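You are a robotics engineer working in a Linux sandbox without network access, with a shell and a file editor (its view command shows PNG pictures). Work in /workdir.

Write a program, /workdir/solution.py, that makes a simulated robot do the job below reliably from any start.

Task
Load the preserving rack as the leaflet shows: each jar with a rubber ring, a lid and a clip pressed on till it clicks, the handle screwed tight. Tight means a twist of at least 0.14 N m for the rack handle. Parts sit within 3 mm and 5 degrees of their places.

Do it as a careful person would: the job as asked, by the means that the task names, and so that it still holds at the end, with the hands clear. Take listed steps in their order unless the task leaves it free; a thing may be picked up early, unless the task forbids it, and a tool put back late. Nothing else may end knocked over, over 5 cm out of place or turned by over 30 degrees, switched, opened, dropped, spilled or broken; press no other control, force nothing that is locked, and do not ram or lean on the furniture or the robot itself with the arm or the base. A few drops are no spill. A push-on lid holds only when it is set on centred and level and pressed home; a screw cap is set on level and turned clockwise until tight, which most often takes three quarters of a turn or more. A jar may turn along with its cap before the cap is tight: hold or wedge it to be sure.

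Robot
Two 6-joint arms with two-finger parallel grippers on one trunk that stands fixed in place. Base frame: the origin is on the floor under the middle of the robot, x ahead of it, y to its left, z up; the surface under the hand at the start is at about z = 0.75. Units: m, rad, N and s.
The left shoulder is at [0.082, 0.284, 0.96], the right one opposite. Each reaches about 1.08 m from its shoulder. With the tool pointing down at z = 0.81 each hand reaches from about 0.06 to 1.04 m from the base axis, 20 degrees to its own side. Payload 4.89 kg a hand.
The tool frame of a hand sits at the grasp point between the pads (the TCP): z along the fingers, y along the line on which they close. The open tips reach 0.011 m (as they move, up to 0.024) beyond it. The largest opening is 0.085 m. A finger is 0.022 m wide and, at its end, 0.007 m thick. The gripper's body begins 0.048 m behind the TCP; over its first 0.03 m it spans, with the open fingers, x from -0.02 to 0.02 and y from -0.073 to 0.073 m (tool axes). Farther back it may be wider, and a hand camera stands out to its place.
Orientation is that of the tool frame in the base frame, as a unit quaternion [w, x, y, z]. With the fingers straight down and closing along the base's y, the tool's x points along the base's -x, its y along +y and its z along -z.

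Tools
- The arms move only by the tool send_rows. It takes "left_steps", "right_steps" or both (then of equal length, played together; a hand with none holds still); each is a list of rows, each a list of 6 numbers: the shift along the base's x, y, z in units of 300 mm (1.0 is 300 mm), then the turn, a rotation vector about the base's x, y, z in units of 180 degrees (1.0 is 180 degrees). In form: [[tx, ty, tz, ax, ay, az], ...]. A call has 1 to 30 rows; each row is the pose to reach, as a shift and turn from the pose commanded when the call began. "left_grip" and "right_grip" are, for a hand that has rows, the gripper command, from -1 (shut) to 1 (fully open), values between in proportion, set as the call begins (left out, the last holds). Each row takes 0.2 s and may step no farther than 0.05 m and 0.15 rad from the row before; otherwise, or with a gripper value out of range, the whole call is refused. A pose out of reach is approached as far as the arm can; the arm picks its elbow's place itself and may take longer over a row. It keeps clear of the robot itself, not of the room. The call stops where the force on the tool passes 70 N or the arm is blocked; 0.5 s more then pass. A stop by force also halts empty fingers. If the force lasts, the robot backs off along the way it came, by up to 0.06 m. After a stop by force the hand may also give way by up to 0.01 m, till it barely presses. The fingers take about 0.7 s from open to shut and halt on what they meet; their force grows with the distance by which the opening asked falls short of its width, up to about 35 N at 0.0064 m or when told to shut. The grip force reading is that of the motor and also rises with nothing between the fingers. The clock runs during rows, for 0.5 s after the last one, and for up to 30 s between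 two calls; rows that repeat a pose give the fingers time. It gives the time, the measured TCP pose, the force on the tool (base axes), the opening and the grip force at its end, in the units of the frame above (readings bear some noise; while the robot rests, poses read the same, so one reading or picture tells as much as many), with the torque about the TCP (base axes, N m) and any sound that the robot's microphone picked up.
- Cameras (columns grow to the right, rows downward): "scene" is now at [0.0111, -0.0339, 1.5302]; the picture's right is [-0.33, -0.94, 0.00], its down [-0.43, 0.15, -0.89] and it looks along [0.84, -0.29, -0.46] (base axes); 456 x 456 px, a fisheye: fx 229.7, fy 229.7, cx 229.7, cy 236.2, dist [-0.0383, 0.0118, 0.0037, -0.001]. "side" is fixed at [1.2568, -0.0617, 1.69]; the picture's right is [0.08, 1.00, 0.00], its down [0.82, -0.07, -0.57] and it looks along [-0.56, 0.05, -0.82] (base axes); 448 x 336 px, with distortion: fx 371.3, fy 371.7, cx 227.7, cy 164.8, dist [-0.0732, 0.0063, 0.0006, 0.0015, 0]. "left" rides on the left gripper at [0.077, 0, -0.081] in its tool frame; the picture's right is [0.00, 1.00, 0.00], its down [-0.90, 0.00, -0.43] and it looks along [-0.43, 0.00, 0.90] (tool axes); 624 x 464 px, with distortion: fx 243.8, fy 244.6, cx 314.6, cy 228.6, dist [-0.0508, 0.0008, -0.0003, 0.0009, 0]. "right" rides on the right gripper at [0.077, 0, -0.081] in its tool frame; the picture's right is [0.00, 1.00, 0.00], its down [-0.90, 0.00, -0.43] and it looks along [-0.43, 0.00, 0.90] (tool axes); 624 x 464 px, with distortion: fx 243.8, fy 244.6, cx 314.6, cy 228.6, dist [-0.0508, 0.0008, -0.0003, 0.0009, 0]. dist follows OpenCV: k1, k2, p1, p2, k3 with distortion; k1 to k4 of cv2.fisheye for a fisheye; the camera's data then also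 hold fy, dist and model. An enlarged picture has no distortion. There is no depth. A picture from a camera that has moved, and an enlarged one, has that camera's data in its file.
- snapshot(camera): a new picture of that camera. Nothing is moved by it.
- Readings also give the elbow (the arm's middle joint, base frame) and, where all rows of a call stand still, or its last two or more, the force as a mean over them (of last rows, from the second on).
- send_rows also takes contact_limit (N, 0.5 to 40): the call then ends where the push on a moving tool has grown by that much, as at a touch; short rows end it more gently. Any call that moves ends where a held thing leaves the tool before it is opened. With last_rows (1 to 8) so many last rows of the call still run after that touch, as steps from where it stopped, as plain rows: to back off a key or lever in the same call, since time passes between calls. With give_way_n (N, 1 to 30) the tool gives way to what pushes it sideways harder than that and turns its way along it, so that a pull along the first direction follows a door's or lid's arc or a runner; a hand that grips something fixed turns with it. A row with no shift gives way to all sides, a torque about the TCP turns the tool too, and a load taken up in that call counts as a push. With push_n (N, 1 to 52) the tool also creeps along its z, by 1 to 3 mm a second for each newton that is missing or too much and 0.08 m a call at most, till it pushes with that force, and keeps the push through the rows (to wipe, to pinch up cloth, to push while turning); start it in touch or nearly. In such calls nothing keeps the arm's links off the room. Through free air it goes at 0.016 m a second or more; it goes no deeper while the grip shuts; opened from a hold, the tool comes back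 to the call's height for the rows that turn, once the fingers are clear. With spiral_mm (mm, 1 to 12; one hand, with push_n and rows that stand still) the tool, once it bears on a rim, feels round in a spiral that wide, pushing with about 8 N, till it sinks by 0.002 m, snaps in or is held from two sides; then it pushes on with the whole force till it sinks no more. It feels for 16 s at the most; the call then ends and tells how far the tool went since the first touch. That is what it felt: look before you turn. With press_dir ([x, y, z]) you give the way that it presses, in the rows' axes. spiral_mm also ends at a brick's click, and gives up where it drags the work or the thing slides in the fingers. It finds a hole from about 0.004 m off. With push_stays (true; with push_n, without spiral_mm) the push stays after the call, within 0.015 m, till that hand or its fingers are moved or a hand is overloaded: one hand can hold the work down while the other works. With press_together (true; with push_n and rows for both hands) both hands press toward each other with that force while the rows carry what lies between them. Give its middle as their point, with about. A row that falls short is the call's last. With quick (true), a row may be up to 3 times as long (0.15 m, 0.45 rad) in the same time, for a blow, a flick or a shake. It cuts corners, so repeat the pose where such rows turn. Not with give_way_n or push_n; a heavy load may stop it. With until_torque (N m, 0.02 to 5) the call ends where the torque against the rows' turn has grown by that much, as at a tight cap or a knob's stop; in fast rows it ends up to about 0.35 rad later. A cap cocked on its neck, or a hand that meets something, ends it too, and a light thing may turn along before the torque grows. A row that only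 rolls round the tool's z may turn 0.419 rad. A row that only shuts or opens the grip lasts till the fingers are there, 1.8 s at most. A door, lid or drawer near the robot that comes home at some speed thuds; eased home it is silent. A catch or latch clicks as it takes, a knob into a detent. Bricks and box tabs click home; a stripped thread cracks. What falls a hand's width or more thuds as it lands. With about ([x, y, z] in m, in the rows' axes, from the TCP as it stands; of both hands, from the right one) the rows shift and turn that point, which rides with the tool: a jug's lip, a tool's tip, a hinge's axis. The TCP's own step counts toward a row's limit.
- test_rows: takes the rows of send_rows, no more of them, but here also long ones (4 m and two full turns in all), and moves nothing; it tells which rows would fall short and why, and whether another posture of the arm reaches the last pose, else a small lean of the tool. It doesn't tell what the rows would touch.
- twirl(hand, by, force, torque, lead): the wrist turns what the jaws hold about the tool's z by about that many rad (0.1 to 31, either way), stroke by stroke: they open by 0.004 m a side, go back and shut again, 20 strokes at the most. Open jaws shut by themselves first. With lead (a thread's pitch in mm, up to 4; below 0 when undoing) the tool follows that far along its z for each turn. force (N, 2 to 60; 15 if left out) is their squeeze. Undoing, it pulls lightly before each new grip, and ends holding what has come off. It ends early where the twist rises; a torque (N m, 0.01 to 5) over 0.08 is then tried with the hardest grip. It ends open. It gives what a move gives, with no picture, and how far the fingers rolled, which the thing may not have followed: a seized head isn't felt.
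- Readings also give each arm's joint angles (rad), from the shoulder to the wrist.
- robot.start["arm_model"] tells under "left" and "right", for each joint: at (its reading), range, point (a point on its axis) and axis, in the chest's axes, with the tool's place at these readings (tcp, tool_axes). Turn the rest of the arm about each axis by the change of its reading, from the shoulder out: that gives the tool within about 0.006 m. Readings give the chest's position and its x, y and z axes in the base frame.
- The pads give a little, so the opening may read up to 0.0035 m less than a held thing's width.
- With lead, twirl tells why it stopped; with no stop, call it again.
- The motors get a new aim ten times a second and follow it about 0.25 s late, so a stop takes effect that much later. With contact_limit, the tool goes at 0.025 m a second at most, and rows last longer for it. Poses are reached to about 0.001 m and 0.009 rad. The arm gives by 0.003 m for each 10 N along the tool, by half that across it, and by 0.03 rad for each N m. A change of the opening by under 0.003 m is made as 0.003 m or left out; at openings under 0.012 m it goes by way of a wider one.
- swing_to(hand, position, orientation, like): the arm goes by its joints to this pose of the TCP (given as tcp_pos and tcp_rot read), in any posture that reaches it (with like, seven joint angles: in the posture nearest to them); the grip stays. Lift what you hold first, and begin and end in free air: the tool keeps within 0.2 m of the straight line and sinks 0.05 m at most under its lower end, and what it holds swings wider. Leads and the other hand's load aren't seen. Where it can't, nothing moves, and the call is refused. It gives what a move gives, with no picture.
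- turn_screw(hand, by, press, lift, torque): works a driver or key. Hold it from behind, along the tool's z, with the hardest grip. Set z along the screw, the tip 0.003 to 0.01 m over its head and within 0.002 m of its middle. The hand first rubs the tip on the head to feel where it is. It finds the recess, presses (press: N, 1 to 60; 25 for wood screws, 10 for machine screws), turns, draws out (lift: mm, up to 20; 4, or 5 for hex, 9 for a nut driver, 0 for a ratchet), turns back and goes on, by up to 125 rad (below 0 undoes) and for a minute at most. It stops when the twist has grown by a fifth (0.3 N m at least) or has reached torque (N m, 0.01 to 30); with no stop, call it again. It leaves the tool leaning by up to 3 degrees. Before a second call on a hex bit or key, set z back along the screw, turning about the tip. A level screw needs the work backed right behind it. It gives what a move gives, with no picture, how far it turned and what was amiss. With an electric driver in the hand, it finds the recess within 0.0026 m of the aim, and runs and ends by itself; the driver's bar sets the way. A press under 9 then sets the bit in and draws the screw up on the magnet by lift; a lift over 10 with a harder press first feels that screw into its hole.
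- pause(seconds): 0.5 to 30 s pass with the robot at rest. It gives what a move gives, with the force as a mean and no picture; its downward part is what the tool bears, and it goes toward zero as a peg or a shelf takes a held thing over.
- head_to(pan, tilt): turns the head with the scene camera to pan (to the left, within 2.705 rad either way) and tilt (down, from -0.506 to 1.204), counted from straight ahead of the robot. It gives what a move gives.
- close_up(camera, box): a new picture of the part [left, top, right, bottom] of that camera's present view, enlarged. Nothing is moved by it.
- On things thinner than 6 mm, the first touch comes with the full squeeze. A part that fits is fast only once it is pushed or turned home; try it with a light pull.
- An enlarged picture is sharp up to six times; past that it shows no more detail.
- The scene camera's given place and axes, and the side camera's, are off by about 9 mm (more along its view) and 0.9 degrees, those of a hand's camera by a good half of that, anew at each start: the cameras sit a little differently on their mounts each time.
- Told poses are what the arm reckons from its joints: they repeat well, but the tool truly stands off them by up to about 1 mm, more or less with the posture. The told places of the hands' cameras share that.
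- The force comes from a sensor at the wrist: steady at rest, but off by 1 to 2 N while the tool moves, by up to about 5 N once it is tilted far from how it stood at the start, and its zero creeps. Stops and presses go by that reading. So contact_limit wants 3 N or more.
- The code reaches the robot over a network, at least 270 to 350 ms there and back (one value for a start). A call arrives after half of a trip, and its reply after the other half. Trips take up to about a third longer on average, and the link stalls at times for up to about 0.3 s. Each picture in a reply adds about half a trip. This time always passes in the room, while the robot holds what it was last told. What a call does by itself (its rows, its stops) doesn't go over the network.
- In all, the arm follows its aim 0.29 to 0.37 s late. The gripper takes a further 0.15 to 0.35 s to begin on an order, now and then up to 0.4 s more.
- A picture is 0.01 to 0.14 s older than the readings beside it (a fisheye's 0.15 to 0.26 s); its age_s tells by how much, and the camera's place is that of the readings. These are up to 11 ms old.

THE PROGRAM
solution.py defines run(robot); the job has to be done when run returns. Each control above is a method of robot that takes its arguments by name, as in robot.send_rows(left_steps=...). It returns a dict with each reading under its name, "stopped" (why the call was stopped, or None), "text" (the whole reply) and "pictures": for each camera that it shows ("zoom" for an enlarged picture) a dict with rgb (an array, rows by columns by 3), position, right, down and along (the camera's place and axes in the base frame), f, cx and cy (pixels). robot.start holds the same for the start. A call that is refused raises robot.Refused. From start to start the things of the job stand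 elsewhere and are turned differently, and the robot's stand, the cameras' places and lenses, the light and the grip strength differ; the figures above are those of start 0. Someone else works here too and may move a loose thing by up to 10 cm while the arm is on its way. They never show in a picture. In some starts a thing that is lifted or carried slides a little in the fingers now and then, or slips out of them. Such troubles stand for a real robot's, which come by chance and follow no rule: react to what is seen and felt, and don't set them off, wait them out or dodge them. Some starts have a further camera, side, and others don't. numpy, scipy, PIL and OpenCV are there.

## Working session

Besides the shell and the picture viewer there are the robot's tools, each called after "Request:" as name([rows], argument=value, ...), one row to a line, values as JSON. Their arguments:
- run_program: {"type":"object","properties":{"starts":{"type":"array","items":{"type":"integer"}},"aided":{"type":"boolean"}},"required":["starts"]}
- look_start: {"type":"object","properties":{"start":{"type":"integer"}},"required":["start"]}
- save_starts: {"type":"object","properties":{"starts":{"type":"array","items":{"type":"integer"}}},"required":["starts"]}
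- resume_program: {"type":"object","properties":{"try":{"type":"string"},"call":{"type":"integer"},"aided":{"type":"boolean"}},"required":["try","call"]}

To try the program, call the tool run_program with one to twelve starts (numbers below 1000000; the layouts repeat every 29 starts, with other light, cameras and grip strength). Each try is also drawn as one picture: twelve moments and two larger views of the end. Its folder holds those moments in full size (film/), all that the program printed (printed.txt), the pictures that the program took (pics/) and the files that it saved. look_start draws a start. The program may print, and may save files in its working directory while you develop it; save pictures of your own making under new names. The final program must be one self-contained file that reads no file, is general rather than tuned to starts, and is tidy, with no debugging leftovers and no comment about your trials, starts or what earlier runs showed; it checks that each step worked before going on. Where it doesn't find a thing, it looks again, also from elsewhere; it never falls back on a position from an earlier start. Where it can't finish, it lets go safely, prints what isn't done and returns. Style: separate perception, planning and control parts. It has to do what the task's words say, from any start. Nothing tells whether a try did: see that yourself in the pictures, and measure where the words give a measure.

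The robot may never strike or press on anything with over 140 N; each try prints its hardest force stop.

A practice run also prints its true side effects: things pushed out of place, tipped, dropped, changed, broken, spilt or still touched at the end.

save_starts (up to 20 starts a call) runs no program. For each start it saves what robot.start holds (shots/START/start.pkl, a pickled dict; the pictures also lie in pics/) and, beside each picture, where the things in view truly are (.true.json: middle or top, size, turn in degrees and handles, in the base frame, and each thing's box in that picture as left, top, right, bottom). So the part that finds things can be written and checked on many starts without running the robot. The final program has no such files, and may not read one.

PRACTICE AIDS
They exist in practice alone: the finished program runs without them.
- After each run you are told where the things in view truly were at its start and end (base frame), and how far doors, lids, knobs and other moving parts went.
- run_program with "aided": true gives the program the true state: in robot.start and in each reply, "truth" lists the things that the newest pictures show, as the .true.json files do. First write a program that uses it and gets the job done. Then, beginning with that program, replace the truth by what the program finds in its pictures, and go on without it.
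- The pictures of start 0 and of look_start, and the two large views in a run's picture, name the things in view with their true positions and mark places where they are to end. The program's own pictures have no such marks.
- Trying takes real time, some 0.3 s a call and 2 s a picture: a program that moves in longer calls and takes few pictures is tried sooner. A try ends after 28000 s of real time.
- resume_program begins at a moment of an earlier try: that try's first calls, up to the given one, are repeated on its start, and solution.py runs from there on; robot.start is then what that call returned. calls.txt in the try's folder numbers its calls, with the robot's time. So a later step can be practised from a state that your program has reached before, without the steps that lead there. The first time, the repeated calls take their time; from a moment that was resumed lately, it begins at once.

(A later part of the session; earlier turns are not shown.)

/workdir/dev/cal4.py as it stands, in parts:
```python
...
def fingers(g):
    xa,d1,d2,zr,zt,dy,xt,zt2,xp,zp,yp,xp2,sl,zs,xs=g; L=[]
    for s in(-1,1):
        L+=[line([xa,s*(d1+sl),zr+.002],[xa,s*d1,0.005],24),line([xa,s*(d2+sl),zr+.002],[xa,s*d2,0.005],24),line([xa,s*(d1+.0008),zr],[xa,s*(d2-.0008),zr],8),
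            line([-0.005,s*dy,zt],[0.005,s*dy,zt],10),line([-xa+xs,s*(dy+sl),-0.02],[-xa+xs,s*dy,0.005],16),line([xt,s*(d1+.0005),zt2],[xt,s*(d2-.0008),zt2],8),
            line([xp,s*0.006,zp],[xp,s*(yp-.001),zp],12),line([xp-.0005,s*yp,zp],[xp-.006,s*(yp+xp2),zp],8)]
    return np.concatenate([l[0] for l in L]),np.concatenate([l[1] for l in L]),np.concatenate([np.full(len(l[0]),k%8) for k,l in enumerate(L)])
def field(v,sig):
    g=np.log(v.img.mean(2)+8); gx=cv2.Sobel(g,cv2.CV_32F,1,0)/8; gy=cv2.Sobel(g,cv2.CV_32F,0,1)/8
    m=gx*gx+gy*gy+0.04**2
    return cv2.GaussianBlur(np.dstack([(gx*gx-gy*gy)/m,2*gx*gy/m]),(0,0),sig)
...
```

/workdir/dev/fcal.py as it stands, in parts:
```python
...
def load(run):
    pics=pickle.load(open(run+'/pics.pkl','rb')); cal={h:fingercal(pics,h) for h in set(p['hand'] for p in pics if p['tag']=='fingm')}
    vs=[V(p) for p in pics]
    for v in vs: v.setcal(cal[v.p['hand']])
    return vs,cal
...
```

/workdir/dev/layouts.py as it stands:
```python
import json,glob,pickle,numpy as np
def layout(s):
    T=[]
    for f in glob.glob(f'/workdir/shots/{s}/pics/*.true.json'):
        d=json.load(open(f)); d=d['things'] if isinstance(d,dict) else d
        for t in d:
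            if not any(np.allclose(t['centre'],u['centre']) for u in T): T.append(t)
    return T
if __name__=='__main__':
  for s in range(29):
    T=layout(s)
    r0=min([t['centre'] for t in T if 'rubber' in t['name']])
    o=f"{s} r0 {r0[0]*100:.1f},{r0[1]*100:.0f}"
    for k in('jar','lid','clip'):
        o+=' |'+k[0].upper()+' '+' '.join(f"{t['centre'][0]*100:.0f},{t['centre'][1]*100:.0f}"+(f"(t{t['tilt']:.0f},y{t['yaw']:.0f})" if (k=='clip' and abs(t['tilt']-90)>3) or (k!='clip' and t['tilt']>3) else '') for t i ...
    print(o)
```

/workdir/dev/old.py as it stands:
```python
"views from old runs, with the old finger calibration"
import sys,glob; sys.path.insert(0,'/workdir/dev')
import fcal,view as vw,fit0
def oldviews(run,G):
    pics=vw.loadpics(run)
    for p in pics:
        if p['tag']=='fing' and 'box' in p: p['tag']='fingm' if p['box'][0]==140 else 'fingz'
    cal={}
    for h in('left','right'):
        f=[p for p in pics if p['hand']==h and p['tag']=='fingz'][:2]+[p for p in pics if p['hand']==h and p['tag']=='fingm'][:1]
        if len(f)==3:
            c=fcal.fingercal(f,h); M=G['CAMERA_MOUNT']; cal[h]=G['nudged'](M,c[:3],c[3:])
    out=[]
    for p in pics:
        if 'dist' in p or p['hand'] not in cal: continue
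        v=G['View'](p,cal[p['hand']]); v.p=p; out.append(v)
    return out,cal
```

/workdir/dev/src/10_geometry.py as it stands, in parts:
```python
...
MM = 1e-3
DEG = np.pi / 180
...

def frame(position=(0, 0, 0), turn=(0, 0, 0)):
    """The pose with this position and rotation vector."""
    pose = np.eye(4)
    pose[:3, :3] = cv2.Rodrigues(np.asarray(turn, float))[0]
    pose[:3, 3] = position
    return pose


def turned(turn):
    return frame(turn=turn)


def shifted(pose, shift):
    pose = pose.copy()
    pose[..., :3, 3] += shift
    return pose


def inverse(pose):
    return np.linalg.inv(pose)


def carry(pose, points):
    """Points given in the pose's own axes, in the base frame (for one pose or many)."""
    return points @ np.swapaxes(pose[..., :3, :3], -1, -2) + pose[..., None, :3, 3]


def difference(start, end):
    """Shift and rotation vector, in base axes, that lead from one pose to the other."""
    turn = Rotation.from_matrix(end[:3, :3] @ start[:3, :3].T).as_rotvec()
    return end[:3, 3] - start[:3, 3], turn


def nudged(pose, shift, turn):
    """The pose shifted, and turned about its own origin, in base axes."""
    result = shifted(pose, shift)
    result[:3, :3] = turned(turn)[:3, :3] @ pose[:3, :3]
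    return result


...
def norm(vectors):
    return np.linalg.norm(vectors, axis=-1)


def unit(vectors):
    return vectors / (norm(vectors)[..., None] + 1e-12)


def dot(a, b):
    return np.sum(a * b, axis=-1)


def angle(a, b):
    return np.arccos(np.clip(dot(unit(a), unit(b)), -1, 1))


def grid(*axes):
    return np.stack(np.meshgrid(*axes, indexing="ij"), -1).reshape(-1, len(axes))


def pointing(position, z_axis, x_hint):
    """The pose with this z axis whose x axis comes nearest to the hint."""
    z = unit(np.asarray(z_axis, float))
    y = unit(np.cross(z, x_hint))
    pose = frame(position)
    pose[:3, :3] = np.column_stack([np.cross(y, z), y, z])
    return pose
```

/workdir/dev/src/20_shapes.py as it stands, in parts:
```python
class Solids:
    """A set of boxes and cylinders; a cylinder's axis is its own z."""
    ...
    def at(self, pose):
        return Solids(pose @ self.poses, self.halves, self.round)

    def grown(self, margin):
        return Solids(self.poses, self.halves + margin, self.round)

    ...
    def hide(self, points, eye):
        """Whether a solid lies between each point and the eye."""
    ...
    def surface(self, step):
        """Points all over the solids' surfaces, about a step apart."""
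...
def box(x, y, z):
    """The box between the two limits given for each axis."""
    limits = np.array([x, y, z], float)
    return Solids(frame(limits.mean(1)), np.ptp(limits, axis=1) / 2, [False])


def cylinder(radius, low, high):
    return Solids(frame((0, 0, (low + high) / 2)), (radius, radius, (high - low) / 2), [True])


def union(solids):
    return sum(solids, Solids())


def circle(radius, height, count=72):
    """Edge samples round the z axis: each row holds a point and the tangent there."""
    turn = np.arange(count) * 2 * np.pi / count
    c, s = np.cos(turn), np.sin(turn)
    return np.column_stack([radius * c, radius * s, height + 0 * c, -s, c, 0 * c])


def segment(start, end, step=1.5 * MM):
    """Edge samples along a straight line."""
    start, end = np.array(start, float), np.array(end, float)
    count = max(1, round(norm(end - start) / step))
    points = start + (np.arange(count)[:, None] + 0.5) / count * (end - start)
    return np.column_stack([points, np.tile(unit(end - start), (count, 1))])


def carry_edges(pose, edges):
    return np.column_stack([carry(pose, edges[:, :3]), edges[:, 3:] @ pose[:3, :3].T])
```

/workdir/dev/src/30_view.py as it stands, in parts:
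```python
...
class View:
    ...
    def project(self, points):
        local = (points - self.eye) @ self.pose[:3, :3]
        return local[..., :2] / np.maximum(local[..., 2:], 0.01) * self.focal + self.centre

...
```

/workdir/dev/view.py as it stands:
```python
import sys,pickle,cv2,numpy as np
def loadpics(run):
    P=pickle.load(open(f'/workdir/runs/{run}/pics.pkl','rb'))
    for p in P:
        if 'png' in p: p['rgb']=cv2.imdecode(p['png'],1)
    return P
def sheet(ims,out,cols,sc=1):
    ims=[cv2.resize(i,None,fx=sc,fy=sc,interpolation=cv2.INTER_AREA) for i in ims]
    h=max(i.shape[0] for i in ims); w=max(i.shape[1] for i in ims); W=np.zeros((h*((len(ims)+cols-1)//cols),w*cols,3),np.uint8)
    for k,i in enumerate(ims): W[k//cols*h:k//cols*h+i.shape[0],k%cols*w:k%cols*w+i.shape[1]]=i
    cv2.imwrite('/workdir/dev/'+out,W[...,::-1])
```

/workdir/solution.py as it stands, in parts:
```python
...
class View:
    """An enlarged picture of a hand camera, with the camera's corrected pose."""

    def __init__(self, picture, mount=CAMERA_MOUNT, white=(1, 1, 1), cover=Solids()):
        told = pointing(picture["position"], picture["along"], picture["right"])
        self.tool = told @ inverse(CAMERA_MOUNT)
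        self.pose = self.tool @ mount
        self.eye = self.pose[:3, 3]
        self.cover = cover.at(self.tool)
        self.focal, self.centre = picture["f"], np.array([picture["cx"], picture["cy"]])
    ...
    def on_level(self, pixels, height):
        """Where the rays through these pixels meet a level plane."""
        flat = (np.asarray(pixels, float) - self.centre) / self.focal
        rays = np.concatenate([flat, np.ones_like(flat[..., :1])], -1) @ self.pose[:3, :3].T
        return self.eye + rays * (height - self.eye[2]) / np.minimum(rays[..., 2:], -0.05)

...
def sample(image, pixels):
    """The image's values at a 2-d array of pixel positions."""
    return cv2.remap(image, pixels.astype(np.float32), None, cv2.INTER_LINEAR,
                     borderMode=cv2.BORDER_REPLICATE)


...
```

Request:
run_program(starts=[2,9,11,23,4])

```text
start 2: the program ran to its end; ended at 159 s after 70 calls; force stops 0; side effects: none; picture: runs/011_start2/film.png
truly, at the start (base frame, m): plum jar middle [0.674, -0.215, 0.804], turned -178.0 degrees; rubber ring middle [0.675, -0.3, 0.77], turned -90.0 degrees; glass lid middle [0.536, -0.154, 0.756], turned -9.0 degrees; plum jar middle [0.753, 0.085, 0.804], turned 18.0 degrees; rubber ring middle [0.755, -0.3, 0.77], turned -90.0 degrees; glass lid middle [0.755, -0.385, 0.768], turned -90.0 degrees; plum jar middle [0.835, 0.035, 0.804], turned -90.0 degrees; rubber ring middle [0.835, -0.3, 0.77], turned -90.0 degrees; glass lid middle [0.794, -0.465, 0.768], turned 102.0 degrees; plum jar middle [0.915, 0.035, 0.804], turned -90.0 degrees; rubber ring middle [0.915, -0.3, 0.77], turned -90.0 degrees; glass lid middle [0.95, -0.414, 0.768], turned 173.0 degrees; spring clip middle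 [0.616, -0.019, 0.765], turned 74.0 degrees; spring clip middle [0.883, 0.215, 0.767], turned 160.0 degrees; spring clip middle [0.797, 0.209, 0.767], turned 106.0 degrees; spring clip middle [0.921, 0.117, 0.769], turned -33.0 degrees
truly, at the end (base frame, m): plum jar middle [0.674, -0.215, 0.804], turned -178.0 degrees; rubber ring middle [0.675, -0.3, 0.77], turned -90.0 degrees; glass lid middle [0.536, -0.154, 0.756], turned -9.0 degrees; plum jar middle [0.753, 0.085, 0.804], turned 18.0 degrees; rubber ring middle [0.755, -0.3, 0.77], turned -90.0 degrees; glass lid middle [0.755, -0.385, 0.768], turned -90.0 degrees; plum jar middle [0.835, 0.035, 0.804], turned -90.0 degrees; rubber ring middle [0.835, -0.3, 0.77], turned -90.0 degrees; glass lid middle [0.794, -0.465, 0.768], turned 102.0 degrees; plum jar middle [0.915, 0.035, 0.804], turned -90.0 degrees; rubber ring middle [0.915, -0.3, 0.77], turned -90.0 degrees; glass lid middle [0.95, -0.414, 0.768], turned 173.0 degrees; spring clip middle [0.616, -0.019, 0.765], turned 74.0 degrees; spring clip middle [0.883, 0.215, 0.767], turned 160.0 degrees; spring clip middle [0.797, 0.209, 0.767], turned 106.0 degrees; spring clip middle [0.921, 0.117, 0.769], turned -33.0 degrees

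start 9: the program ran to its end; ended at 160 s after 70 calls; force stops 0; side effects: none; picture: runs/011_start9/film.png
truly, at the start (base frame, m): plum jar middle [0.546, -0.238, 0.777], turned 81.0 degrees; rubber ring middle [0.675, -0.35, 0.77], turned -90.0 degrees; glass lid middle [0.726, -0.524, 0.767], turned 111.0 degrees; plum jar middle [0.755, -0.015, 0.804], turned -90.0 degrees; rubber ring middle [0.755, -0.35, 0.77], turned -90.0 degrees; glass lid middle [0.755, -0.435, 0.768], turned -90.0 degrees; plum jar middle [0.835, -0.015, 0.804], turned -90.0 degrees; rubber ring middle [0.835, -0.35, 0.77], turned -90.0 degrees; glass lid middle [0.832, -0.513, 0.768], turned -94.0 degrees; plum jar middle [0.935, -0.006, 0.804], turned 20.0 degrees; rubber ring middle [0.915, -0.35, 0.77], turned -90.0 degrees; glass lid middle [0.926, -0.533, 0.765], turned 180.0 degrees; spring clip middle [0.646, -0.085, 0.769], turned 161.0 degrees; spring clip middle [0.864, 0.133, 0.769], turned 175.0 degrees; spring clip middle [0.957, 0.123, 0.769], turned -133.0 degrees; spring clip middle [0.758, 0.156, 0.769], turned 171.0 degrees
truly, at the end (base frame, m): plum jar middle [0.546, -0.238, 0.777], turned 81.0 degrees; rubber ring middle [0.675, -0.35, 0.77], turned -90.0 degrees; glass lid middle [0.726, -0.524, 0.767], turned 111.0 degrees; plum jar middle [0.755, -0.015, 0.804], turned -90.0 degrees; rubber ring middle [0.755, -0.35, 0.77], turned -90.0 degrees; glass lid middle [0.755, -0.435, 0.768], turned -90.0 degrees; plum jar middle [0.835, -0.015, 0.804], turned -90.0 degrees; rubber ring middle [0.835, -0.35, 0.77], turned -90.0 degrees; glass lid middle [0.832, -0.513, 0.768], turned -94.0 degrees; plum jar middle [0.935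, -0.006, 0.804], turned 20.0 degrees; rubber ring middle [0.915, -0.35, 0.77], turned -90.0 degrees; glass lid middle [0.926, -0.533, 0.765], turned 180.0 degrees; spring clip middle [0.646, -0.085, 0.769], turned 161.0 degrees; spring clip middle [0.864, 0.133, 0.769], turned 175.0 degrees; spring clip middle [0.957, 0.123, 0.769], turned -133.0 degrees; spring clip middle [0.758, 0.156, 0.769], turned 171.0 degrees

start 11: the program ran to its end; ended at 159 s after 70 calls; force stops 0; side effects: none; picture: runs/011_start11/film.png
truly, at the start (base frame, m): plum jar middle [0.627, -0.125, 0.792], turned -170.0 degrees; rubber ring middle [0.725, -0.25, 0.77], turned -90.0 degrees; glass lid middle [0.682, -0.332, 0.768], turned -128.0 degrees; plum jar middle [0.805, 0.085, 0.804], turned -90.0 degrees; rubber ring middle [0.805, -0.25, 0.77], turned -90.0 degrees; glass lid middle [0.927, -0.429, 0.766], turned -86.0 degrees; plum jar middle [0.885, 0.085, 0.804], turned -90.0 degrees; rubber ring middle [0.885, -0.25, 0.77], turned -90.0 degrees; glass lid middle [0.79, -0.429, 0.765], turned -49.0 degrees; plum jar middle [0.964, 0.132, 0.804], turned 75.0 degrees; rubber ring middle [0.965, -0.25, 0.77], turned -90.0 degrees; glass lid middle [0.944, -0.348, 0.768], turned -55.0 degrees; spring clip middle [0.671, -0.037, 0.765], turned -89.0 degrees; spring clip middle [0.862, 0.192, 0.769], turned 105.0 degrees; spring clip middle [1.015, 0.251, 0.768], turned 6.0 degrees; spring clip middle [0.797, 0.201, 0.769], turned -131.0 degrees
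truly, at the end (base frame, m): plum jar middle [0.627, -0.125, 0.792], turned -170.0 degrees; rubber ring middle [0.725, -0.25, 0.77], turned -90.0 degrees; glass lid middle [0.682, -0.332, 0.768], turned -128.0 degrees; plum jar middle [0.805, 0.085, 0.804], turned -90.0 degrees; rubber ring middle [0.805, -0.25, 0.77], turned -90.0 degrees; glass lid middle [0.927, -0.429, 0.766], turned -86.0 degrees; plum jar middle [0.885, 0.085, 0.804], turned -90.0 degrees; rubber ring middle [0.885, -0.25, 0.77], turned -90.0 degrees; glass lid middle [0.79, -0.429, 0.765], turned -49.0 degrees; plum jar middle [0.964, 0.132, 0.804], turned 75.0 degrees; rubber ring middle [0.965, -0.25, 0.77], turned -90.0 degrees; glass lid middle [0.944, -0.348, 0.768], turned -55.0 degrees; spring clip middle [0.671, -0.037, 0.765], turned -89.0 degrees; spring clip middle [0.862, 0.192, 0.769], turned 105.0 degrees; spring clip middle [1.015, 0.251, 0.768], turned 6.0 degrees; spring clip middle [0.797, 0.201, 0.769], turned -131.0 degrees

start 23: the program ran to its end; ended at 159 s after 70 calls; force stops 0; side effects: none; picture: runs/011_start23/film.png
truly, at the start (base frame, m): plum jar middle [0.543, 0.216, 0.777], turned -91.0 degrees; rubber ring middle [0.675, -0.2, 0.77], turned -90.0 degrees; glass lid middle [0.605, 0.004, 0.763], turned -54.0 degrees; plum jar middle [0.755, 0.135, 0.804], turned -90.0 degrees; rubber ring middle [0.755, -0.2, 0.77], turned -90.0 degrees; glass lid middle [0.859, -0.377, 0.766], turned 26.0 degrees; plum jar middle [0.835, 0.135, 0.804], turned -90.0 degrees; rubber ring middle [0.835, -0.2, 0.77], turned -90.0 degrees; glass lid middle [0.917, -0.282, 0.768], turned 52.0 degrees; plum jar middle [0.915, 0.135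, 0.804], turned -90.0 degrees; rubber ring middle [0.915, -0.2, 0.77], turned -90.0 degrees; glass lid middle [0.953, -0.371, 0.764], turned 157.0 degrees; spring clip middle [0.613, 0.091, 0.763], turned 89.0 degrees; spring clip middle [0.808, 0.279, 0.769], turned 167.0 degrees; spring clip middle [0.939, 0.262, 0.769], turned -54.0 degrees; spring clip middle [0.915, 0.215, 0.782], turned 0.0 degrees
truly, at the end (base frame, m): plum jar middle [0.543, 0.216, 0.777], turned -91.0 degrees; rubber ring middle [0.675, -0.2, 0.77], turned -90.0 degrees; glass lid middle [0.605, 0.004, 0.763], turned -54.0 degrees; plum jar middle [0.755, 0.135, 0.804], turned -90.0 degrees; rubber ring middle [0.755, -0.2, 0.77], turned -90.0 degrees; glass lid middle [0.859, -0.377, 0.766], turned 26.0 degrees; plum jar middle [0.835, 0.135, 0.804], turned -90.0 degrees; rubber ring middle [0.835, -0.2, 0.77], turned -90.0 degrees; glass lid middle [0.917, -0.282, 0.768], turned 52.0 degrees; plum jar middle [0.915, 0.135, 0.804], turned -90.0 degrees; rubber ring middle [0.915, -0.2, 0.77], turned -90.0 degrees; glass lid middle [0.953, -0.371, 0.764], turned 157.0 degrees; spring clip middle [0.613, 0.091, 0.763], turned 89.0 degrees; spring clip middle [0.808, 0.279, 0.769], turned 167.0 degrees; spring clip middle [0.939, 0.262, 0.769], turned -54.0 degrees; spring clip middle [0.915, 0.215, 0.782], turned 0.0 degrees

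start 4: the program ran to its end; ended at 155 s after 70 calls; force stops 0; side effects: none; picture: runs/011_start4/film.png
truly, at the start (base frame, m): plum jar middle [0.616, 0.051, 0.777], turned -90.0 degrees; rubber ring middle [0.725, -0.25, 0.77], turned -90.0 degrees; glass lid middle [0.737, -0.168, 0.768], turned 75.0 degrees; plum jar middle [0.805, 0.085, 0.804], turned -90.0 degrees; rubber ring middle [0.805, -0.25, 0.77], turned -90.0 degrees; glass lid middle [0.805, -0.335, 0.768], turned -90.0 degrees; plum jar middle [0.892, 0.108, 0.804], turned 96.0 degrees; rubber ring middle [0.885, -0.25, 0.77], turned -90.0 degrees; glass lid middle [0.853, -0.426, 0.767], turned 25.0 degrees; plum jar middle [0.965, 0.085, 0.804], turned -90.0 degrees; rubber ring middle [0.965, -0.25, 0.77], turned -90.0 degrees; glass lid middle [1.005, -0.353, 0.768], turned 115.0 degrees; spring clip middle [0.686, 0.239, 0.769], turned 167.0 degrees; spring clip middle [0.865, 0.262, 0.766], turned 147.0 degrees; spring clip middle [0.885, 0.165, 0.782], turned 0.0 degrees; spring clip middle [0.946, 0.213, 0.769], turned 57.0 degrees
truly, at the end (base frame, m): plum jar middle [0.616, 0.051, 0.777], turned -90.0 degrees; rubber ring middle [0.725, -0.25, 0.77], turned -90.0 degrees; glass lid middle [0.737, -0.168, 0.768], turned 75.0 degrees; plum jar middle [0.805, 0.085, 0.804], turned -90.0 degrees; rubber ring middle [0.805, -0.25, 0.77], turned -90.0 degrees; glass lid middle [0.805, -0.335, 0.768], turned -90.0 degrees; plum jar middle [0.892, 0.108, 0.804], turned 96.0 degrees; rubber ring middle [0.885, -0.25, 0.77], turned -90.0 degrees; glass lid middle [0.853, -0.426, 0.767], turned 25.0 degrees; plum jar middle [0.965, 0.085, 0.804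], turned -90.0 degrees; rubber ring middle [0.965, -0.25, 0.77], turned -90.0 degrees; glass lid middle [1.005, -0.353, 0.768], turned 115.0 degrees; spring clip middle [0.686, 0.239, 0.769], turned 167.0 degrees; spring clip middle [0.865, 0.262, 0.766], turned 147.0 degrees; spring clip middle [0.885, 0.165, 0.782], turned 0.0 degrees; spring clip middle [0.946, 0.213, 0.769], turned 57.0 degrees
```

```bash
cd /workdir && cat > /tmp/t1.py <<'E'
import sys; sys.path.insert(0,'/workdir/dev')
for f in('10_geometry','20_shapes','30_view'): exec(open(f'/workdir/dev/src/{f}.py').read())
from old import *; from layouts import layout
def rect(v,T,w,res):
    a=np.arange(-w,w,res); P=carry(T,np.stack([*np.meshgrid(a,-a),np.zeros((len(a),)*2)],-1).reshape(-1,3)).reshape(len(a),len(a),3)
    return fcal.grid(cv2.remap(v.p['rgb'],v.project(P).astype(np.float32),None,cv2.INTER_CUBIC),w,w,res,0.01)
ims=[]; cals={}
for s in(9,4,23,2,11):
    vs,cal=oldviews(f'011_start{s}',globals()); cals[s]=cal
    for v in vs:
        if v.p['tag']=='jar' and v.p['tilt']>80 and len(ims)<3 and s!=23:
            t=[t for t in layout(s) if np.allclose(t['centre'],v.p['centre'])][0]
            # plane through the axis, facing the camera
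            ax=turned(Z*t['yaw']*DEG)[:3,:3]@-Y; T=pointing(v.p['centre'],(v.eye-v.p['centre'])-ax*((v.eye-v.p['centre'])@ax),np.cross(ax,v.eye-v.p['centre']))
            ims.append(rect(v,T,.05,.0002))
    for v in vs:
        if s in(9,4) and v.p['tag']=='lid' and v.p['tilt']>10 and sum(i.shape[0]<400 for i in ims)<3: ims.append(cv2.resize(v.p['rgb'],(500,370)))
pickle=vw.pickle; pickle.dump(cals,open('/workdir/dev/cals011.pkl','wb'))
ims.sort(key=lambda i:-i.shape[0])
vw.sheet(ims,'a.png',3)
E
python3 /tmp/t1.py
```

```text
(no output)
```

View /workdir/dev/a.png

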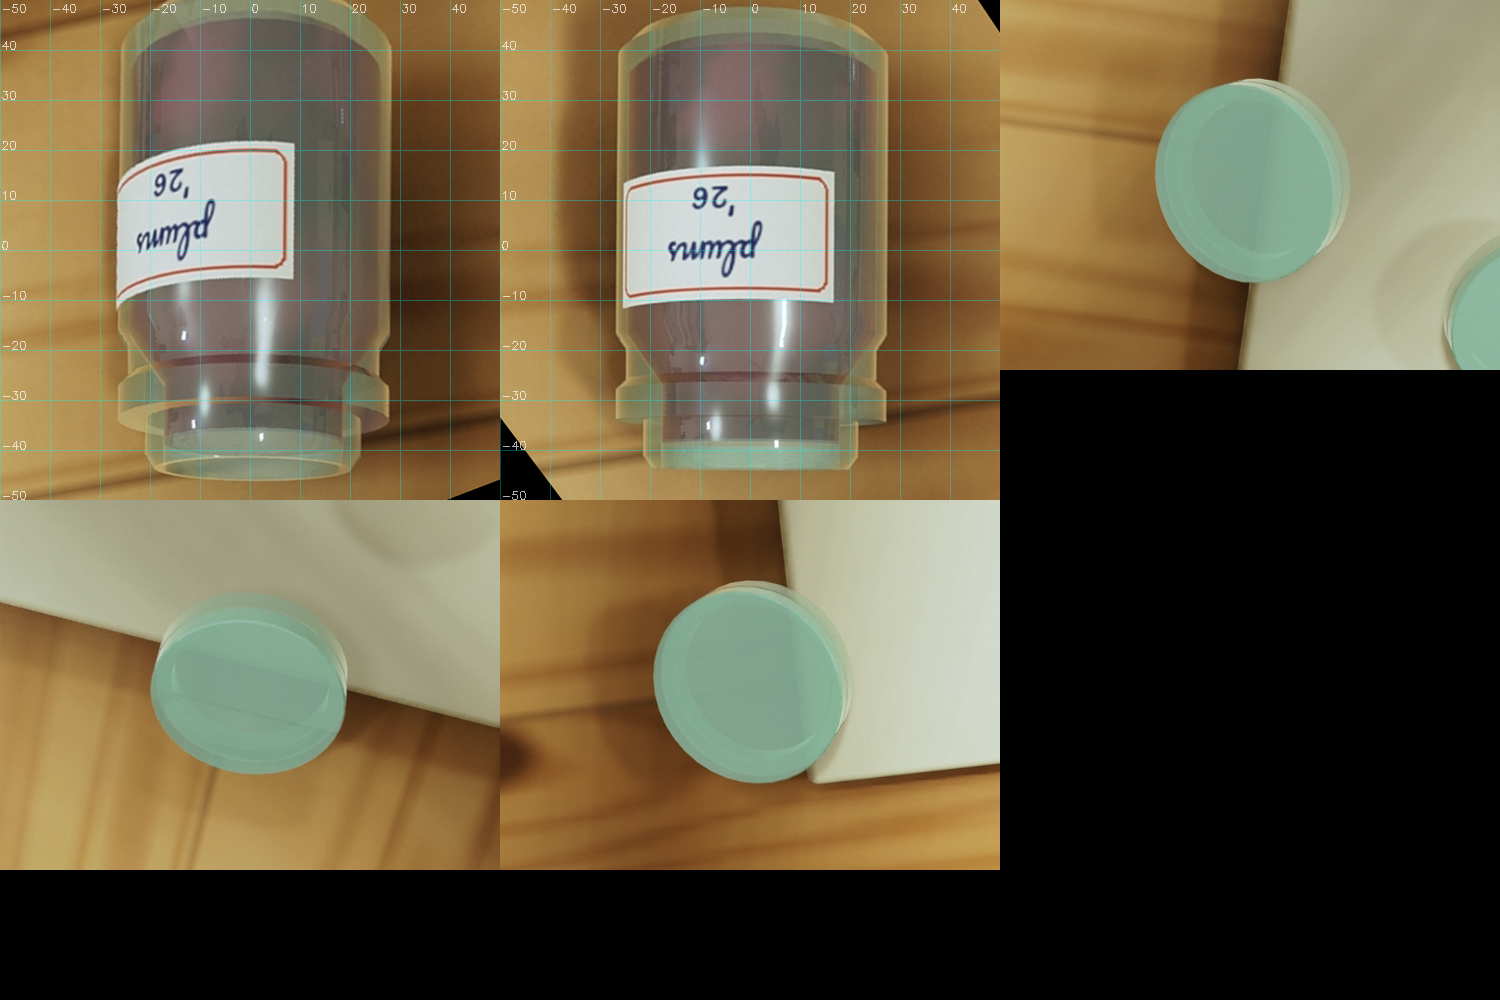

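```bash
cd /workdir && cat > dev/src/25_kit.py <<'E'


# ======================================================================================
# What the parts and the hand look like
# ======================================================================================
ANY_COLOUR = np.eye(3) * 0.65
GREEN_ON_RED = np.array([[-1.5, 1.5, 0]])
RED_ON_GREEN = np.array([[0.6, -0.6, 0]])


@dataclass(eq=False)
class Kind:
    """A sort of thing. Its z axis is up when it is in its place."""
    name: str
    solids: Solids                  # what a hand can run into
    edges: np.ndarray               # edge samples for the cameras
    opaque: Solids = Solids()       # what hides some of them
    walls: tuple = ()               # radius, low and high end of cylinders whose outline shows
    contrast: np.ndarray = field(default_factory=lambda: ANY_COLOUR)
    round: bool = True

    def __post_init__(self):
        self.points = self.solids.surface(6 * MM)
        self.radius = norm(self.points).max()


@dataclass(eq=False)
class Thing:
    kind: Kind
    pose: np.ndarray
    score: float = 0.0
    placed: bool = False

    @property
    def position(self):
        return self.pose[:3, 3]

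    @property
    def tilt(self):
        return angle(self.pose[:3, 2], Z)

    @property
    def solids(self):
        return self.kind.solids.at(self.pose)


def rims(*circles, count=72):
    return np.concatenate([circle(radius * MM, z * MM, count) for radius, z in circles])


def cylinders(*sizes):
    return union(cylinder(*np.multiply(size, MM)) for size in sizes)


def boxes(*sizes):
    return union(box(*np.multiply(size, MM)) for size in sizes)


def lines(*ends):
    return np.concatenate([segment(*np.multiply(pair, MM)) for pair in ends])


def make_clip():
    """A steel U with flared legs; the bridge runs along x and carries a loop to hold."""
    outside = [(0, 20.4), (11, 20.4), (11, 7.2), (30.1, 7.2), (30.1, -15), (32, -20.2)]
    inside = [(0, 5.6), (28.6, 5.6), (28.6, -15)]
    loop = [(0, 18.8), (9, 18.8), (9, 7.2)]
    ends = []
    for side in (-1, 1):
        for path, y in itertools.product((outside, inside, loop), (-7, 7)):
            ends += [[(side * x, y, z) for x, z in pair] for pair in zip(path, path[1:])]
        ends += [[(side * x, y, z) for y in (-7, 7)] for x, z in outside[1::2]]
    width = (-7, 7)
    legs = boxes(((28.6, 30.1), width, (-20.4, 7)), ((-30.1, -28.6), width, (-20.4, 7)),
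                 ((-30.1, 30.1), width, (5.6, 7.2)))
    sheets = boxes(((9, 11), width, (7, 20.4)), ((-11, -9), width, (7, 20.4)),
                   ((-11, 11), width, (18.8, 20.4)))
    return Kind("clip", legs + boxes(((-11, 11), width, (7, 20.4))), lines(*ends),
                (legs + sheets).grown(-0.1 * MM), round=False)


def make_rack():
    """A round plate with four wells; the origin is in the middle of the plate's top."""
    well = rims((28.2, 20.2), (30.8, 20.2))
    edges = [carry_edges(frame(place), well) for place in WELLS] + [circle(0.1, 0, 180)]
    cups = union(cylinder(30.8 * MM, 0, 20.2 * MM).at(frame(place)) for place in WELLS)
    return Kind("rack", cylinders((100, -5, 0), (10, 0, 6), (4, 0, 20)) + cups,
                np.concatenate(edges), cups.grown(-0.2 * MM), round=False)


def make_open_fingers():
    """The edges of the wide open fingers that the hand's own camera sees, in tool axes."""
    half = np.array([
        [(11.41, 43.77, -24.92), (11.41, 43.83, 5)], [(11.41, 48.78, -24.92), (11.41, 48.84, 5)],
        [(11.41, 44.63, -26.92), (11.41, 48.04, -26.92)], [(-5, 42.2, 10.16), (5, 42.2, 10.16)],
        [(-10.11, 42.14, -20), (-10.11, 42.2, 5)], [(11, 44.33, 7.59), (11, 48.04, 7.59)],
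        [(10.66, 6, -48.82), (10.66, 14.32, -48.82)],
        [(10.16, 15.32, -48.82), (4.66, 16.67, -48.82)]]) * MM
    edges = [segment(*pair, 0.7 * MM) for pair in np.r_[half, half * (1, -1, 1)]]
    pivot = frame(CAMERA_MOUNT[:3, 3])
    datum = pivot @ frame((0.78 * MM, 0, -0.24 * MM), -0.3 * DEG * Y) @ inverse(pivot)
    return Kind("fingers", boxes(((-11, 11), (-49, 49), (-49, 11))),
                carry_edges(inverse(datum), np.concatenate(edges)), round=False)


CAMERA_MOUNT = pointing((0.077, 0, -0.0814), (-np.sin(25.5 * DEG), 0, np.cos(25.5 * DEG)), Y)
WELLS = grid((-1, 1), (-1, 1), (0,)) * 46.1 * MM
JAR = Kind("jar", cylinders((27, -42, 33), (21.5, 33, 42)),
           rims((17.9, 37), (18, 42), (27, 33), (27, 27.5), (21.5, 40), (25, -38), (27, -39),
                count=60),
           cylinders((24, -37, 17), (17, 17, 36.8)), ((27, -39, 17), (25, -38, 17), (17.6, 26, 37)))
RING = Kind("ring", cylinders((27, -1.5, 1.5)), rims((27, 1.5), (22.2, 1.5)), contrast=RED_ON_GREEN)
LID = Kind("lid", cylinders((27, -6.5, 6.5)), rims((27, 6), count=120), contrast=GREEN_ON_RED)
HANDLE = Kind("handle", cylinders((14, -12, 15), (5, -90, -12), (8, -110, -90)),
              rims((14, 11), (10, 15), (14, -12)), cylinders((13.8, -11.8, 11)),
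              ((14, -12, 11), (5, -85, -12)))
CLIP, RACK, OPEN_FINGERS = make_clip(), make_rack(), make_open_fingers()


def fingertip(opening):
    """How far the fingertips reach beyond the TCP; they swing on links."""
    return np.sqrt(0.0575 ** 2 - (opening / 2 - 0.0057) ** 2) - 0.033


def hand_solids(opening):
    """The gripper with its camera at this opening, in tool axes."""
    pad, tip = opening / 2 / MM, fingertip(opening) / MM
    finger = [((-11, 11), (pad, pad + 7), (tip - 12, tip)),
              ((-11, 11), (pad, pad + 13), (tip - 40, tip - 12)),
              ((-18, 18), (pad, pad + 28), (tip - 62, tip - 40))]
    mirrored = [(x, (-y[1], -y[0]), z) for x, y, z in finger]
    body = [((-20, 20), (-66, 66), (-95, -48)), ((38, 98), (-18, 18), (-125, -82)),
            ((-55, -31), (-17, 17), (-121, -82))]
    return boxes(*finger, *mirrored, *body) + cylinders((40, -200, -90))
E
cat > dev/src/30_view.py <<'E'


# ======================================================================================
# Perception
# ======================================================================================
class View:
    """An enlarged picture of a hand camera, with the camera's corrected pose."""

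    def __init__(self, picture, mount=CAMERA_MOUNT, white=(1, 1, 1), cover=Solids()):
        told = pointing(picture["position"], picture["along"], picture["right"])
        self.tool = told @ inverse(CAMERA_MOUNT)
        self.pose = self.tool @ mount
        self.eye = self.pose[:3, 3]
        self.cover = cover.at(self.tool)
        self.focal, self.centre = picture["f"], np.array([picture["cx"], picture["cy"]])
        rgb = cv2.GaussianBlur(np.asarray(picture["rgb"], np.float32), (0, 0), 0.8)
        self.log = np.log(rgb / np.float32(white) + 12)
        self.size = np.array(rgb.shape[1::-1])
        self._fields = {}

    def project(self, points):
        local = (points - self.eye) @ self.pose[:3, :3]
        return local[..., :2] / np.maximum(local[..., 2:], 0.01) * self.focal + self.centre

    def project_edges(self, points, tangents):
        """The pixels of edge samples, and the edges' normals in the picture."""
        pixels = self.project(points)
        along = unit(self.project(points + tangents * 1e-4) - pixels)
        return pixels, along[..., ::-1] * (-1, 1)

    def on_level(self, pixels, height):
        """Where the rays through these pixels meet a level plane."""
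        flat = (np.asarray(pixels, float) - self.centre) / self.focal
        rays = np.concatenate([flat, np.ones_like(flat[..., :1])], -1) @ self.pose[:3, :3].T
        return self.eye + rays * (height - self.eye[2]) / np.minimum(rays[..., 2:], -0.05)

    def shows(self, points, border=4):
        pixels = self.project(points)
        return np.all((pixels > border) & (pixels < self.size - 1 - border), axis=-1)

    def pixel_size(self, point):
        return max((point - self.eye) @ self.pose[:3, 2], 0.01) / self.focal

    def edge_field(self, kind, grain, point):
        """Edge directions as doubled angles, in cells of about `grain` metres at the point.

        Returns the field and a cell's size in pixels."""
        cell = 2 ** (max(0, round(2 * np.log2(grain / self.pixel_size(point)))) / 2)
        key = kind.contrast.tobytes(), cell
        if key not in self._fields:
            image = cv2.resize(cv2.transform(self.log, kind.contrast), None, fx=1 / cell,
                               fy=1 / cell, interpolation=cv2.INTER_AREA)
            gx, gy = (np.atleast_3d(cv2.Sobel(image, cv2.CV_32F, 1 - k, k)) / 8 for k in (0, 1))
            xx, yy, xy = dot(gx, gx), dot(gy, gy), dot(gx, gy)
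            doubled = np.dstack([xx - yy, 2 * xy]) / (xx + yy + 0.025 ** 2)[..., None]
            self._fields[key] = cv2.GaussianBlur(doubled, (0, 0), 1.0)
        return self._fields[key], cell


def sample(image, pixels, border=cv2.BORDER_REPLICATE):
    """The image's values at a 2-d array of pixel positions."""
    return cv2.remap(image, pixels.astype(np.float32), None, cv2.INTER_LINEAR, borderMode=border)


def doubled(normals):
    x, y = normals[..., 0], normals[..., 1]
    return np.stack([x * x - y * y, 2 * x * y], -1)


def outline(kind, pose, view, every=1):
    """The edge samples of a thing that this view should show, in the thing's own axes."""
    eye = carry(inverse(pose), view.eye[None])[0]
    edges = [kind.edges]
    for radius, low, high in np.reshape(kind.walls, (-1, 3)) * MM:
        if norm(eye[:2]) > 1.2 * radius:
            half = np.arccos(radius / norm(eye[:2]))
            for turn in np.arctan2(eye[1], eye[0]) + np.array([-half, half]):
                foot = radius * np.array([np.cos(turn), np.sin(turn), 0])
                edges.append(segment(foot + low * Z, foot + high * Z, 2 * MM))
    edges = np.concatenate(edges)[::every]
    end_on = np.abs(dot(edges[:, 3:], unit(eye - edges[:, :3]))) > 0.97
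    edges = edges[~end_on & ~kind.opaque.hide(edges[:, :3], eye)]
    points = carry(pose, edges[:, :3])
    return edges[view.shows(points) & ~view.cover.hide(points, view.eye)]


def agreement(kind, poses, edges, view, grain):
    """For each pose, how well the picture's edges lie along the thing's: up to 1."""
    if len(edges) < 12:
        return np.zeros(len(poses))
    image, cell = view.edge_field(kind, grain, poses[0, :3, 3])
    tangents = edges[:, 3:] @ np.swapaxes(poses[:, :3, :3], 1, 2)
    pixels, normals = view.project_edges(carry(poses, edges[:, :3]), tangents)
    seen = sample(image, (pixels + 0.5) / cell - 0.5, cv2.BORDER_CONSTANT)
    return dot(seen, doubled(normals)).mean(-1)


def rate(kind, pose, view, grain=0.3 * MM):
    return agreement(kind, pose[None], outline(kind, pose, view), view, grain)[0]


def scan(kind, poses, view, radius, grain=1.0 * MM):
    """Slides each pose across the picture by up to `radius`; gives them best first."""
    image, cell = view.edge_field(kind, grain, poses[0][:3, 3])
    reach = int(radius / view.pixel_size(poses[0][:3, 3]) / cell) + 1
    windows = np.lib.stride_tricks.sliding_window_view(
        np.pad(image, ((reach, reach + 1), (reach, reach + 1), (0, 0))), (2 * reach + 1,) * 2, (0, 1))
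    results = []
    for pose in poses:
        edges = carry_edges(pose, outline(kind, pose, view, every=2))
        if len(edges) < 12:
            continue
        pixels, normals = view.project_edges(edges[:, :3], edges[:, 3:])
        column, row = np.rint((pixels + 0.5) / cell - 0.5).astype(int).T
        scores = np.tensordot(doubled(normals).astype(np.float32), windows[row, column], 2)
        slide = (np.array(np.unravel_index(scores.argmax(), scores.shape))[::-1] - reach) * cell
        place = view.on_level(view.project(pose[:3, 3]) + slide, pose[2, 3])
        results.append(Thing(kind, shifted(pose, place - pose[:3, 3]), scores.max() / len(edges)))
    return sorted(results, key=lambda thing: -thing.score)


def freedom(shifts=(), turns=()):
    """Ways in which a pose may change, each as large as is likely: rows of shift and turn."""
    return np.array([[*way, 0, 0, 0] for way in shifts] + [[0, 0, 0, *way] for way in turns])


def search(kind, pose, view, ways, grain, rounds=7, count=300):
    """Cross-entropy search for the pose whose edges agree best with the picture."""
    edges = outline(kind, pose, view, every=2)
    random = np.random.default_rng(0)
    mean, spread = np.zeros(len(ways)), np.eye(len(ways))
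    for _ in range(rounds):
        tries = random.multivariate_normal(mean, spread, count)
        changes = tries @ ways
        poses = shifted(np.tile(pose, (count, 1, 1)), changes[:, :3])
        poses[:, :3, :3] = Rotation.from_rotvec(changes[:, 3:]).as_matrix() @ pose[:3, :3]
        scores = agreement(kind, poses, edges, view, grain) - 0.002 * dot(tries, tries)
        best = tries[np.argsort(-scores)[:count // 12]]
        mean, spread = best.mean(0), 0.25 * spread + 0.75 * np.cov(best.T)
    change = mean @ ways
    return nudged(pose, change[:3], change[3:])


def edge_gaps(kind, view, pixels, normals, reach):
    """How many pixels along its normal each sample is from an edge, and whether it has one."""
    steps = np.arange(-reach - 1.5, reach + 1.6, 0.5)
    across = pixels[:, None] + steps[:, None] * normals[:, None]
    along = 1.5 * normals[:, None, ::-1] * (-1, 1)
    profile = sum(sample(view.log, across + k * along) for k in (-1, 0, 1)) / 3 @ kind.contrast.T
    slope = norm(profile[:, 2:] - profile[:, :-2])
    before, here, after = slope[:, :-2], slope[:, 1:-1], slope[:, 2:]
    peaks = (here >= before) & (here > after) & (here > 0.015)
    merit = peaks * np.sqrt(here) * np.exp(-0.5 * (steps[2:-2] / (0.6 * reach)) ** 2)
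    best = np.arange(len(pixels)), merit.argmax(1)
    bend = np.minimum(before[best] - 2 * here[best] + after[best], -1e-9)
    return steps[2:-2][best[1]] + 0.25 * (before[best] - after[best]) / bend, merit[best] > 0


def fit(kind, pose, views, ways, reaches=(1.2 * MM, 0.8 * MM, 0.5 * MM, 0.4 * MM)):
    """Draws the thing's edges onto the nearest edges in the pictures, by least squares."""
    total = np.zeros(len(ways))
    for reach in reaches:
        slopes, gaps = [np.zeros((0, len(ways)))], [np.zeros(0)]
        for view in views:
            edges = carry_edges(pose, outline(kind, pose, view))
            if len(edges) < 12:
                continue
            points, size = edges[:, :3], view.pixel_size(pose[:3, 3])
            pixels, normals = view.project_edges(points, edges[:, 3:])
            window = max(2.0, reach / size)
            gap, found = edge_gaps(kind, view, pixels, normals, window)
            motion = ways[:, None, :3] + np.cross(ways[:, None, 3:], points - pose[:3, 3])
            slope = dot(view.project(points + 1e-3 * motion) - pixels, normals).T * 1e3
            slopes.append(slope[found] * 4 / window)
            gaps.append(gap[found] * 4 / window)
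        slopes, gaps, step = np.concatenate(slopes), np.concatenate(gaps), np.zeros(len(ways))
        for _ in range(8):
            weighted = slopes.T * 0.2 / (1 + (gaps - slopes @ step) ** 2)
            step = np.linalg.solve(weighted @ slopes + np.eye(len(ways)), weighted @ gaps - total)
        total += step
        change = step @ ways
        pose = nudged(pose, change[:3], change[3:])
    return pose


def calibrate(views):
    """Where the camera truly sits on its hand, from pictures of the open fingers.

    The first view shows both fingers. Returns the mount and how well the fingers fit."""
    tool = views[0].tool
    axes = tool[:3, :3].T
    depths = [shifted(tool, views[0].pose[:3, 2] * depth) for depth in np.arange(-15, 16, 1.5) * MM]
    pose = scan(OPEN_FINGERS, depths, views[0], 14 * MM, 0.5 * MM)[0].pose
    pose = search(OPEN_FINGERS, pose, views[0], freedom(axes * MM, axes * 0.5 * DEG), 0.3 * MM)
    pose = fit(OPEN_FINGERS, pose, views, freedom(axes * 5 * MM, axes * 2 * DEG),
               np.array([0.6, 0.5, 0.4, 0.3, 0.2, 0.2]) * MM)
    return inverse(pose) @ views[0].pose, rate(OPEN_FINGERS, pose, views[0])
E
cat > dev/env.py <<'E'
import sys,glob,pickle,time; sys.path.insert(0,'/workdir/dev')
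for f in sorted(glob.glob('/workdir/dev/src/*.py')): exec(compile(open(f).read(),f,'exec'))
from view import loadpics,sheet
from layouts import layout
np.set_printoptions(suppress=True,precision=2,linewidth=170)
def views_of(run,verbose=False):
    P=loadpics(run); M={}
    for h in('left','right'):
        M[h],sc=calibrate([View(p) for p in P if p['hand']==h and p['tag']=='fing'][:3])
        if verbose: d,w=difference(CAMERA_MOUNT,M[h]); print(run,h,d*1e3,w/DEG,round(sc,2))
    out=[]
    for p in P:
        if 'dist' not in p and p['tag']!='fing': v=View(p,M[p['hand']],cover=hand_solids(.085).grown(.002)); v.p=p; out.append(v)
    return out,M
def draw(v,things,text='',crop=None):
    im=v.p['rgb'].copy()
    for t in things:
        for u in v.project(carry(t.pose,outline(t.kind,t.pose,v)[:,:3])): cv2.circle(im,tuple(np.rint(u*16).astype(int).tolist()),14,(0,255,0) if t.kind is not LID else (255,0,255),-1,cv2.LINE_AA,4)
    cv2.putText(im,text,(4,20),0,.7,(0,0,255),2); return im
E
cat > /tmp/t2.py <<'E'
exec(open('/workdir/dev/env.py').read())
old=pickle.load(open('/workdir/dev/cals011.pkl','rb'))
for s in(2,9,11,23,4):
    t=time.time(); vs,M=views_of(f'011_start{s}',True)
    for h in M: d,w=difference(old[s][h],M[h]); print('   vs old',d*1e3,w/DEG,time.time()-t)
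E
python3 /tmp/t2.py
```

```text
011_start2 left [2.75 7.51 8.47] [-0.09  0.5  -1.99] 0.51
011_start2 right [-0.63  0.62 -1.95] [ 0.28  0.45 -0.21] 0.9
   vs old [ 2.8  -0.63 -2.89] [-0.08  0.5  -2.03] 0.5552139282226562
   vs old [-1.6   0.16  0.54] [0.04 0.62 0.08] 0.5555160045623779
011_start9 left [-3.59 -1.83 -1.63] [0.52 0.04 0.63] 0.88
011_start9 right [-2.88  0.36  7.77] [ 0.4   0.37 -0.32] 0.88
   vs old [-1.51 -0.    0.56] [-0.01  0.54  0.01] 0.5531294345855713
   vs old [-1.4   0.06  0.66] [-0.    0.53  0.06] 0.5533866882324219
011_start11 left [ 1.12  0.78 -1.66] [1.04 0.31 0.23] 0.9
011_start11 right [2.07 0.13 0.97] [-0.03  0.54  0.22] 0.89
   vs old [-1.68  0.25  0.44] [0.08 0.71 0.08] 0.4825003147125244
   vs old [-1.75  0.45  0.38] [0.11 0.77 0.18] 0.4828178882598877
011_start23 left [-0.91  0.97  3.38] [-0.32  0.17 -0.22] 0.9
011_start23 right [-3.08 -5.11 -3.87] [-0.25  0.85  0.05] 0.88
   vs old [-1.77 -0.23  0.47] [-0.07  0.74 -0.05] 0.594984769821167
   vs old [-1.66  0.32  0.47] [0.12 0.68 0.16] 0.5953607559204102
011_start4 left [0.79 1.77 0.16] [0.03 0.44 0.18] 0.9
011_start4 right [-10.55   4.65   4.83] [-0.25  1.04 -0.13] 0.84
   vs old [-1.6  -0.07  0.5 ] [-0.03  0.63 -0.02] 0.5363051891326904
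   vs old [-1.59  0.17  0.55] [0.06 0.65 0.07] 0.5366690158843994
```

```bash
cd /workdir && python3 - <<'E'
import re
p='dev/src/25_kit.py'; s=open(p).read(); s=s.replace("carry_edges(inverse(datum), ","carry_edges(datum, "); open(p,'w').write(s)
p='dev/src/30_view.py'; s=open(p).read()
i=s.index("    depths = [shifted(tool")
s=s[:i]+'''    depths = [shifted(tool, views[0].pose[:3, 2] * depth) for depth in np.arange(-20, 21, 1.5) * MM]
    results = []
    for guess in scan(OPEN_FINGERS, depths, views[0], 16 * MM, 0.5 * MM)[:5]:
        pose = search(OPEN_FINGERS, guess.pose, views[0],
                      freedom(axes * 1.5 * MM, axes * 0.7 * DEG), 0.4 * MM)
        pose = fit(OPEN_FINGERS, pose, views, freedom(axes * 5 * MM, axes * 2 * DEG),
                   np.array([0.8, 0.6, 0.4, 0.3, 0.2, 0.2]) * MM)
        results.append((inverse(pose) @ views[0].pose, rate(OPEN_FINGERS, pose, views[0], 0.1 * MM)))
    return max(results, key=lambda result: result[1])
'''
open(p,'w').write(s)
E
python3 /tmp/t2.py; cat > /tmp/t3.py <<'E'
exec(open('/workdir/dev/env.py').read())
for s in(1,2,4,5,9,11,20,23): views_of(f'010_start{s}',True)
E
python3 /tmp/t3.py
```

```text
011_start2 left [-0.17  8.2  11.38] [-0.01  0.03  0.07] 0.9
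011_start2 right [ 0.95  0.62 -2.43] [ 0.28 -0.15 -0.21] 0.9
   vs old [-0.11  0.06  0.02] [0.01 0.04 0.03] 1.2042694091796875
   vs old [-0.02  0.16  0.06] [0.04 0.02 0.08] 1.2046711444854736
011_start9 left [-2.01 -1.83 -2.15] [ 0.52 -0.56  0.64] 0.88
011_start9 right [-1.41  0.36  7.25] [ 0.4  -0.22 -0.32] 0.9
   vs old [ 0.07 -0.    0.05] [-0.01 -0.06  0.01] 1.2565038204193115
   vs old [0.07 0.06 0.14] [-0.   -0.06  0.06] 1.2568886280059814
011_start11 left [ 2.71  0.72 -2.11] [ 1.02 -0.3   0.22] 0.9
011_start11 right [3.63 0.12 0.52] [-0.04 -0.07  0.22] 0.89
   vs old [-0.09  0.19 -0.01] [0.06 0.1  0.06] 1.1683261394500732
   vs old [-0.19  0.44 -0.07] [0.11 0.17 0.18] 1.168747901916504
011_start23 left [0.62 1.02 2.9 ] [-0.3  -0.44 -0.21] 0.9
011_start23 right [-1.49 -5.1  -4.38] [-0.25  0.26  0.05] 0.88
   vs old [-0.24 -0.18 -0.01] [-0.06  0.13 -0.03] 1.25333571434021
   vs old [-0.07  0.33 -0.05] [0.12 0.09 0.17] 1.2536473274230957
011_start4 left [ 2.35  1.77 -0.31] [ 0.03 -0.16  0.18] 0.9
011_start4 right [-9.04  4.65  4.25] [-0.25  0.45 -0.13] 0.86
   vs old [-0.04 -0.07  0.03] [-0.03  0.03 -0.02] 1.1706676483154297
   vs old [-0.08  0.17 -0.04] [0.06 0.05 0.07] 1.1710724830627441
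010_start1 left [-0.59 -3.66  8.96] [0.16 0.07 0.33] 0.89
010_start1 right [  0.84  -3.41 -13.02] [0.13 0.09 0.06] 0.87
010_start2 left [-0.16  8.17 11.39] [-0.01  0.03  0.06] 0.9
010_start2 right [ 0.95  0.6  -2.43] [ 0.27 -0.15 -0.22] 0.9
010_start4 left [ 2.35  1.77 -0.31] [ 0.03 -0.16  0.18] 0.9
010_start4 right [-9.04  4.64  4.25] [-0.25  0.44 -0.13] 0.86
010_start5 left [-1.79  0.98  6.5 ] [ 0.3  -0.6   0.19] 0.89
010_start5 right [ 2.39 -1.68 -7.5 ] [ 0.33 -0.38 -0.02] 0.87
010_start9 left [-2.02 -1.82 -2.15] [ 0.52 -0.56  0.64] 0.88
010_start9 right [-1.38  0.31  7.2 ] [ 0.4  -0.19 -0.37] 0.9
010_start11 left [ 2.71  0.72 -2.11] [ 1.02 -0.3   0.22] 0.9
010_start11 right [3.63 0.12 0.52] [-0.04 -0.07  0.22] 0.89
010_start20 left [-3.57  7.52 -2.37] [ 0.01  0.37 -0.49] 0.87
010_start20 right [ 0.28  3.9  -3.8 ] [ 0.19 -0.1   0.26] 0.87
010_start23 left [0.62 1.02 2.9 ] [-0.3  -0.44 -0.21] 0.9
010_start23 right [-1.48 -5.1  -4.38] [-0.25  0.25  0.05] 0.88
```

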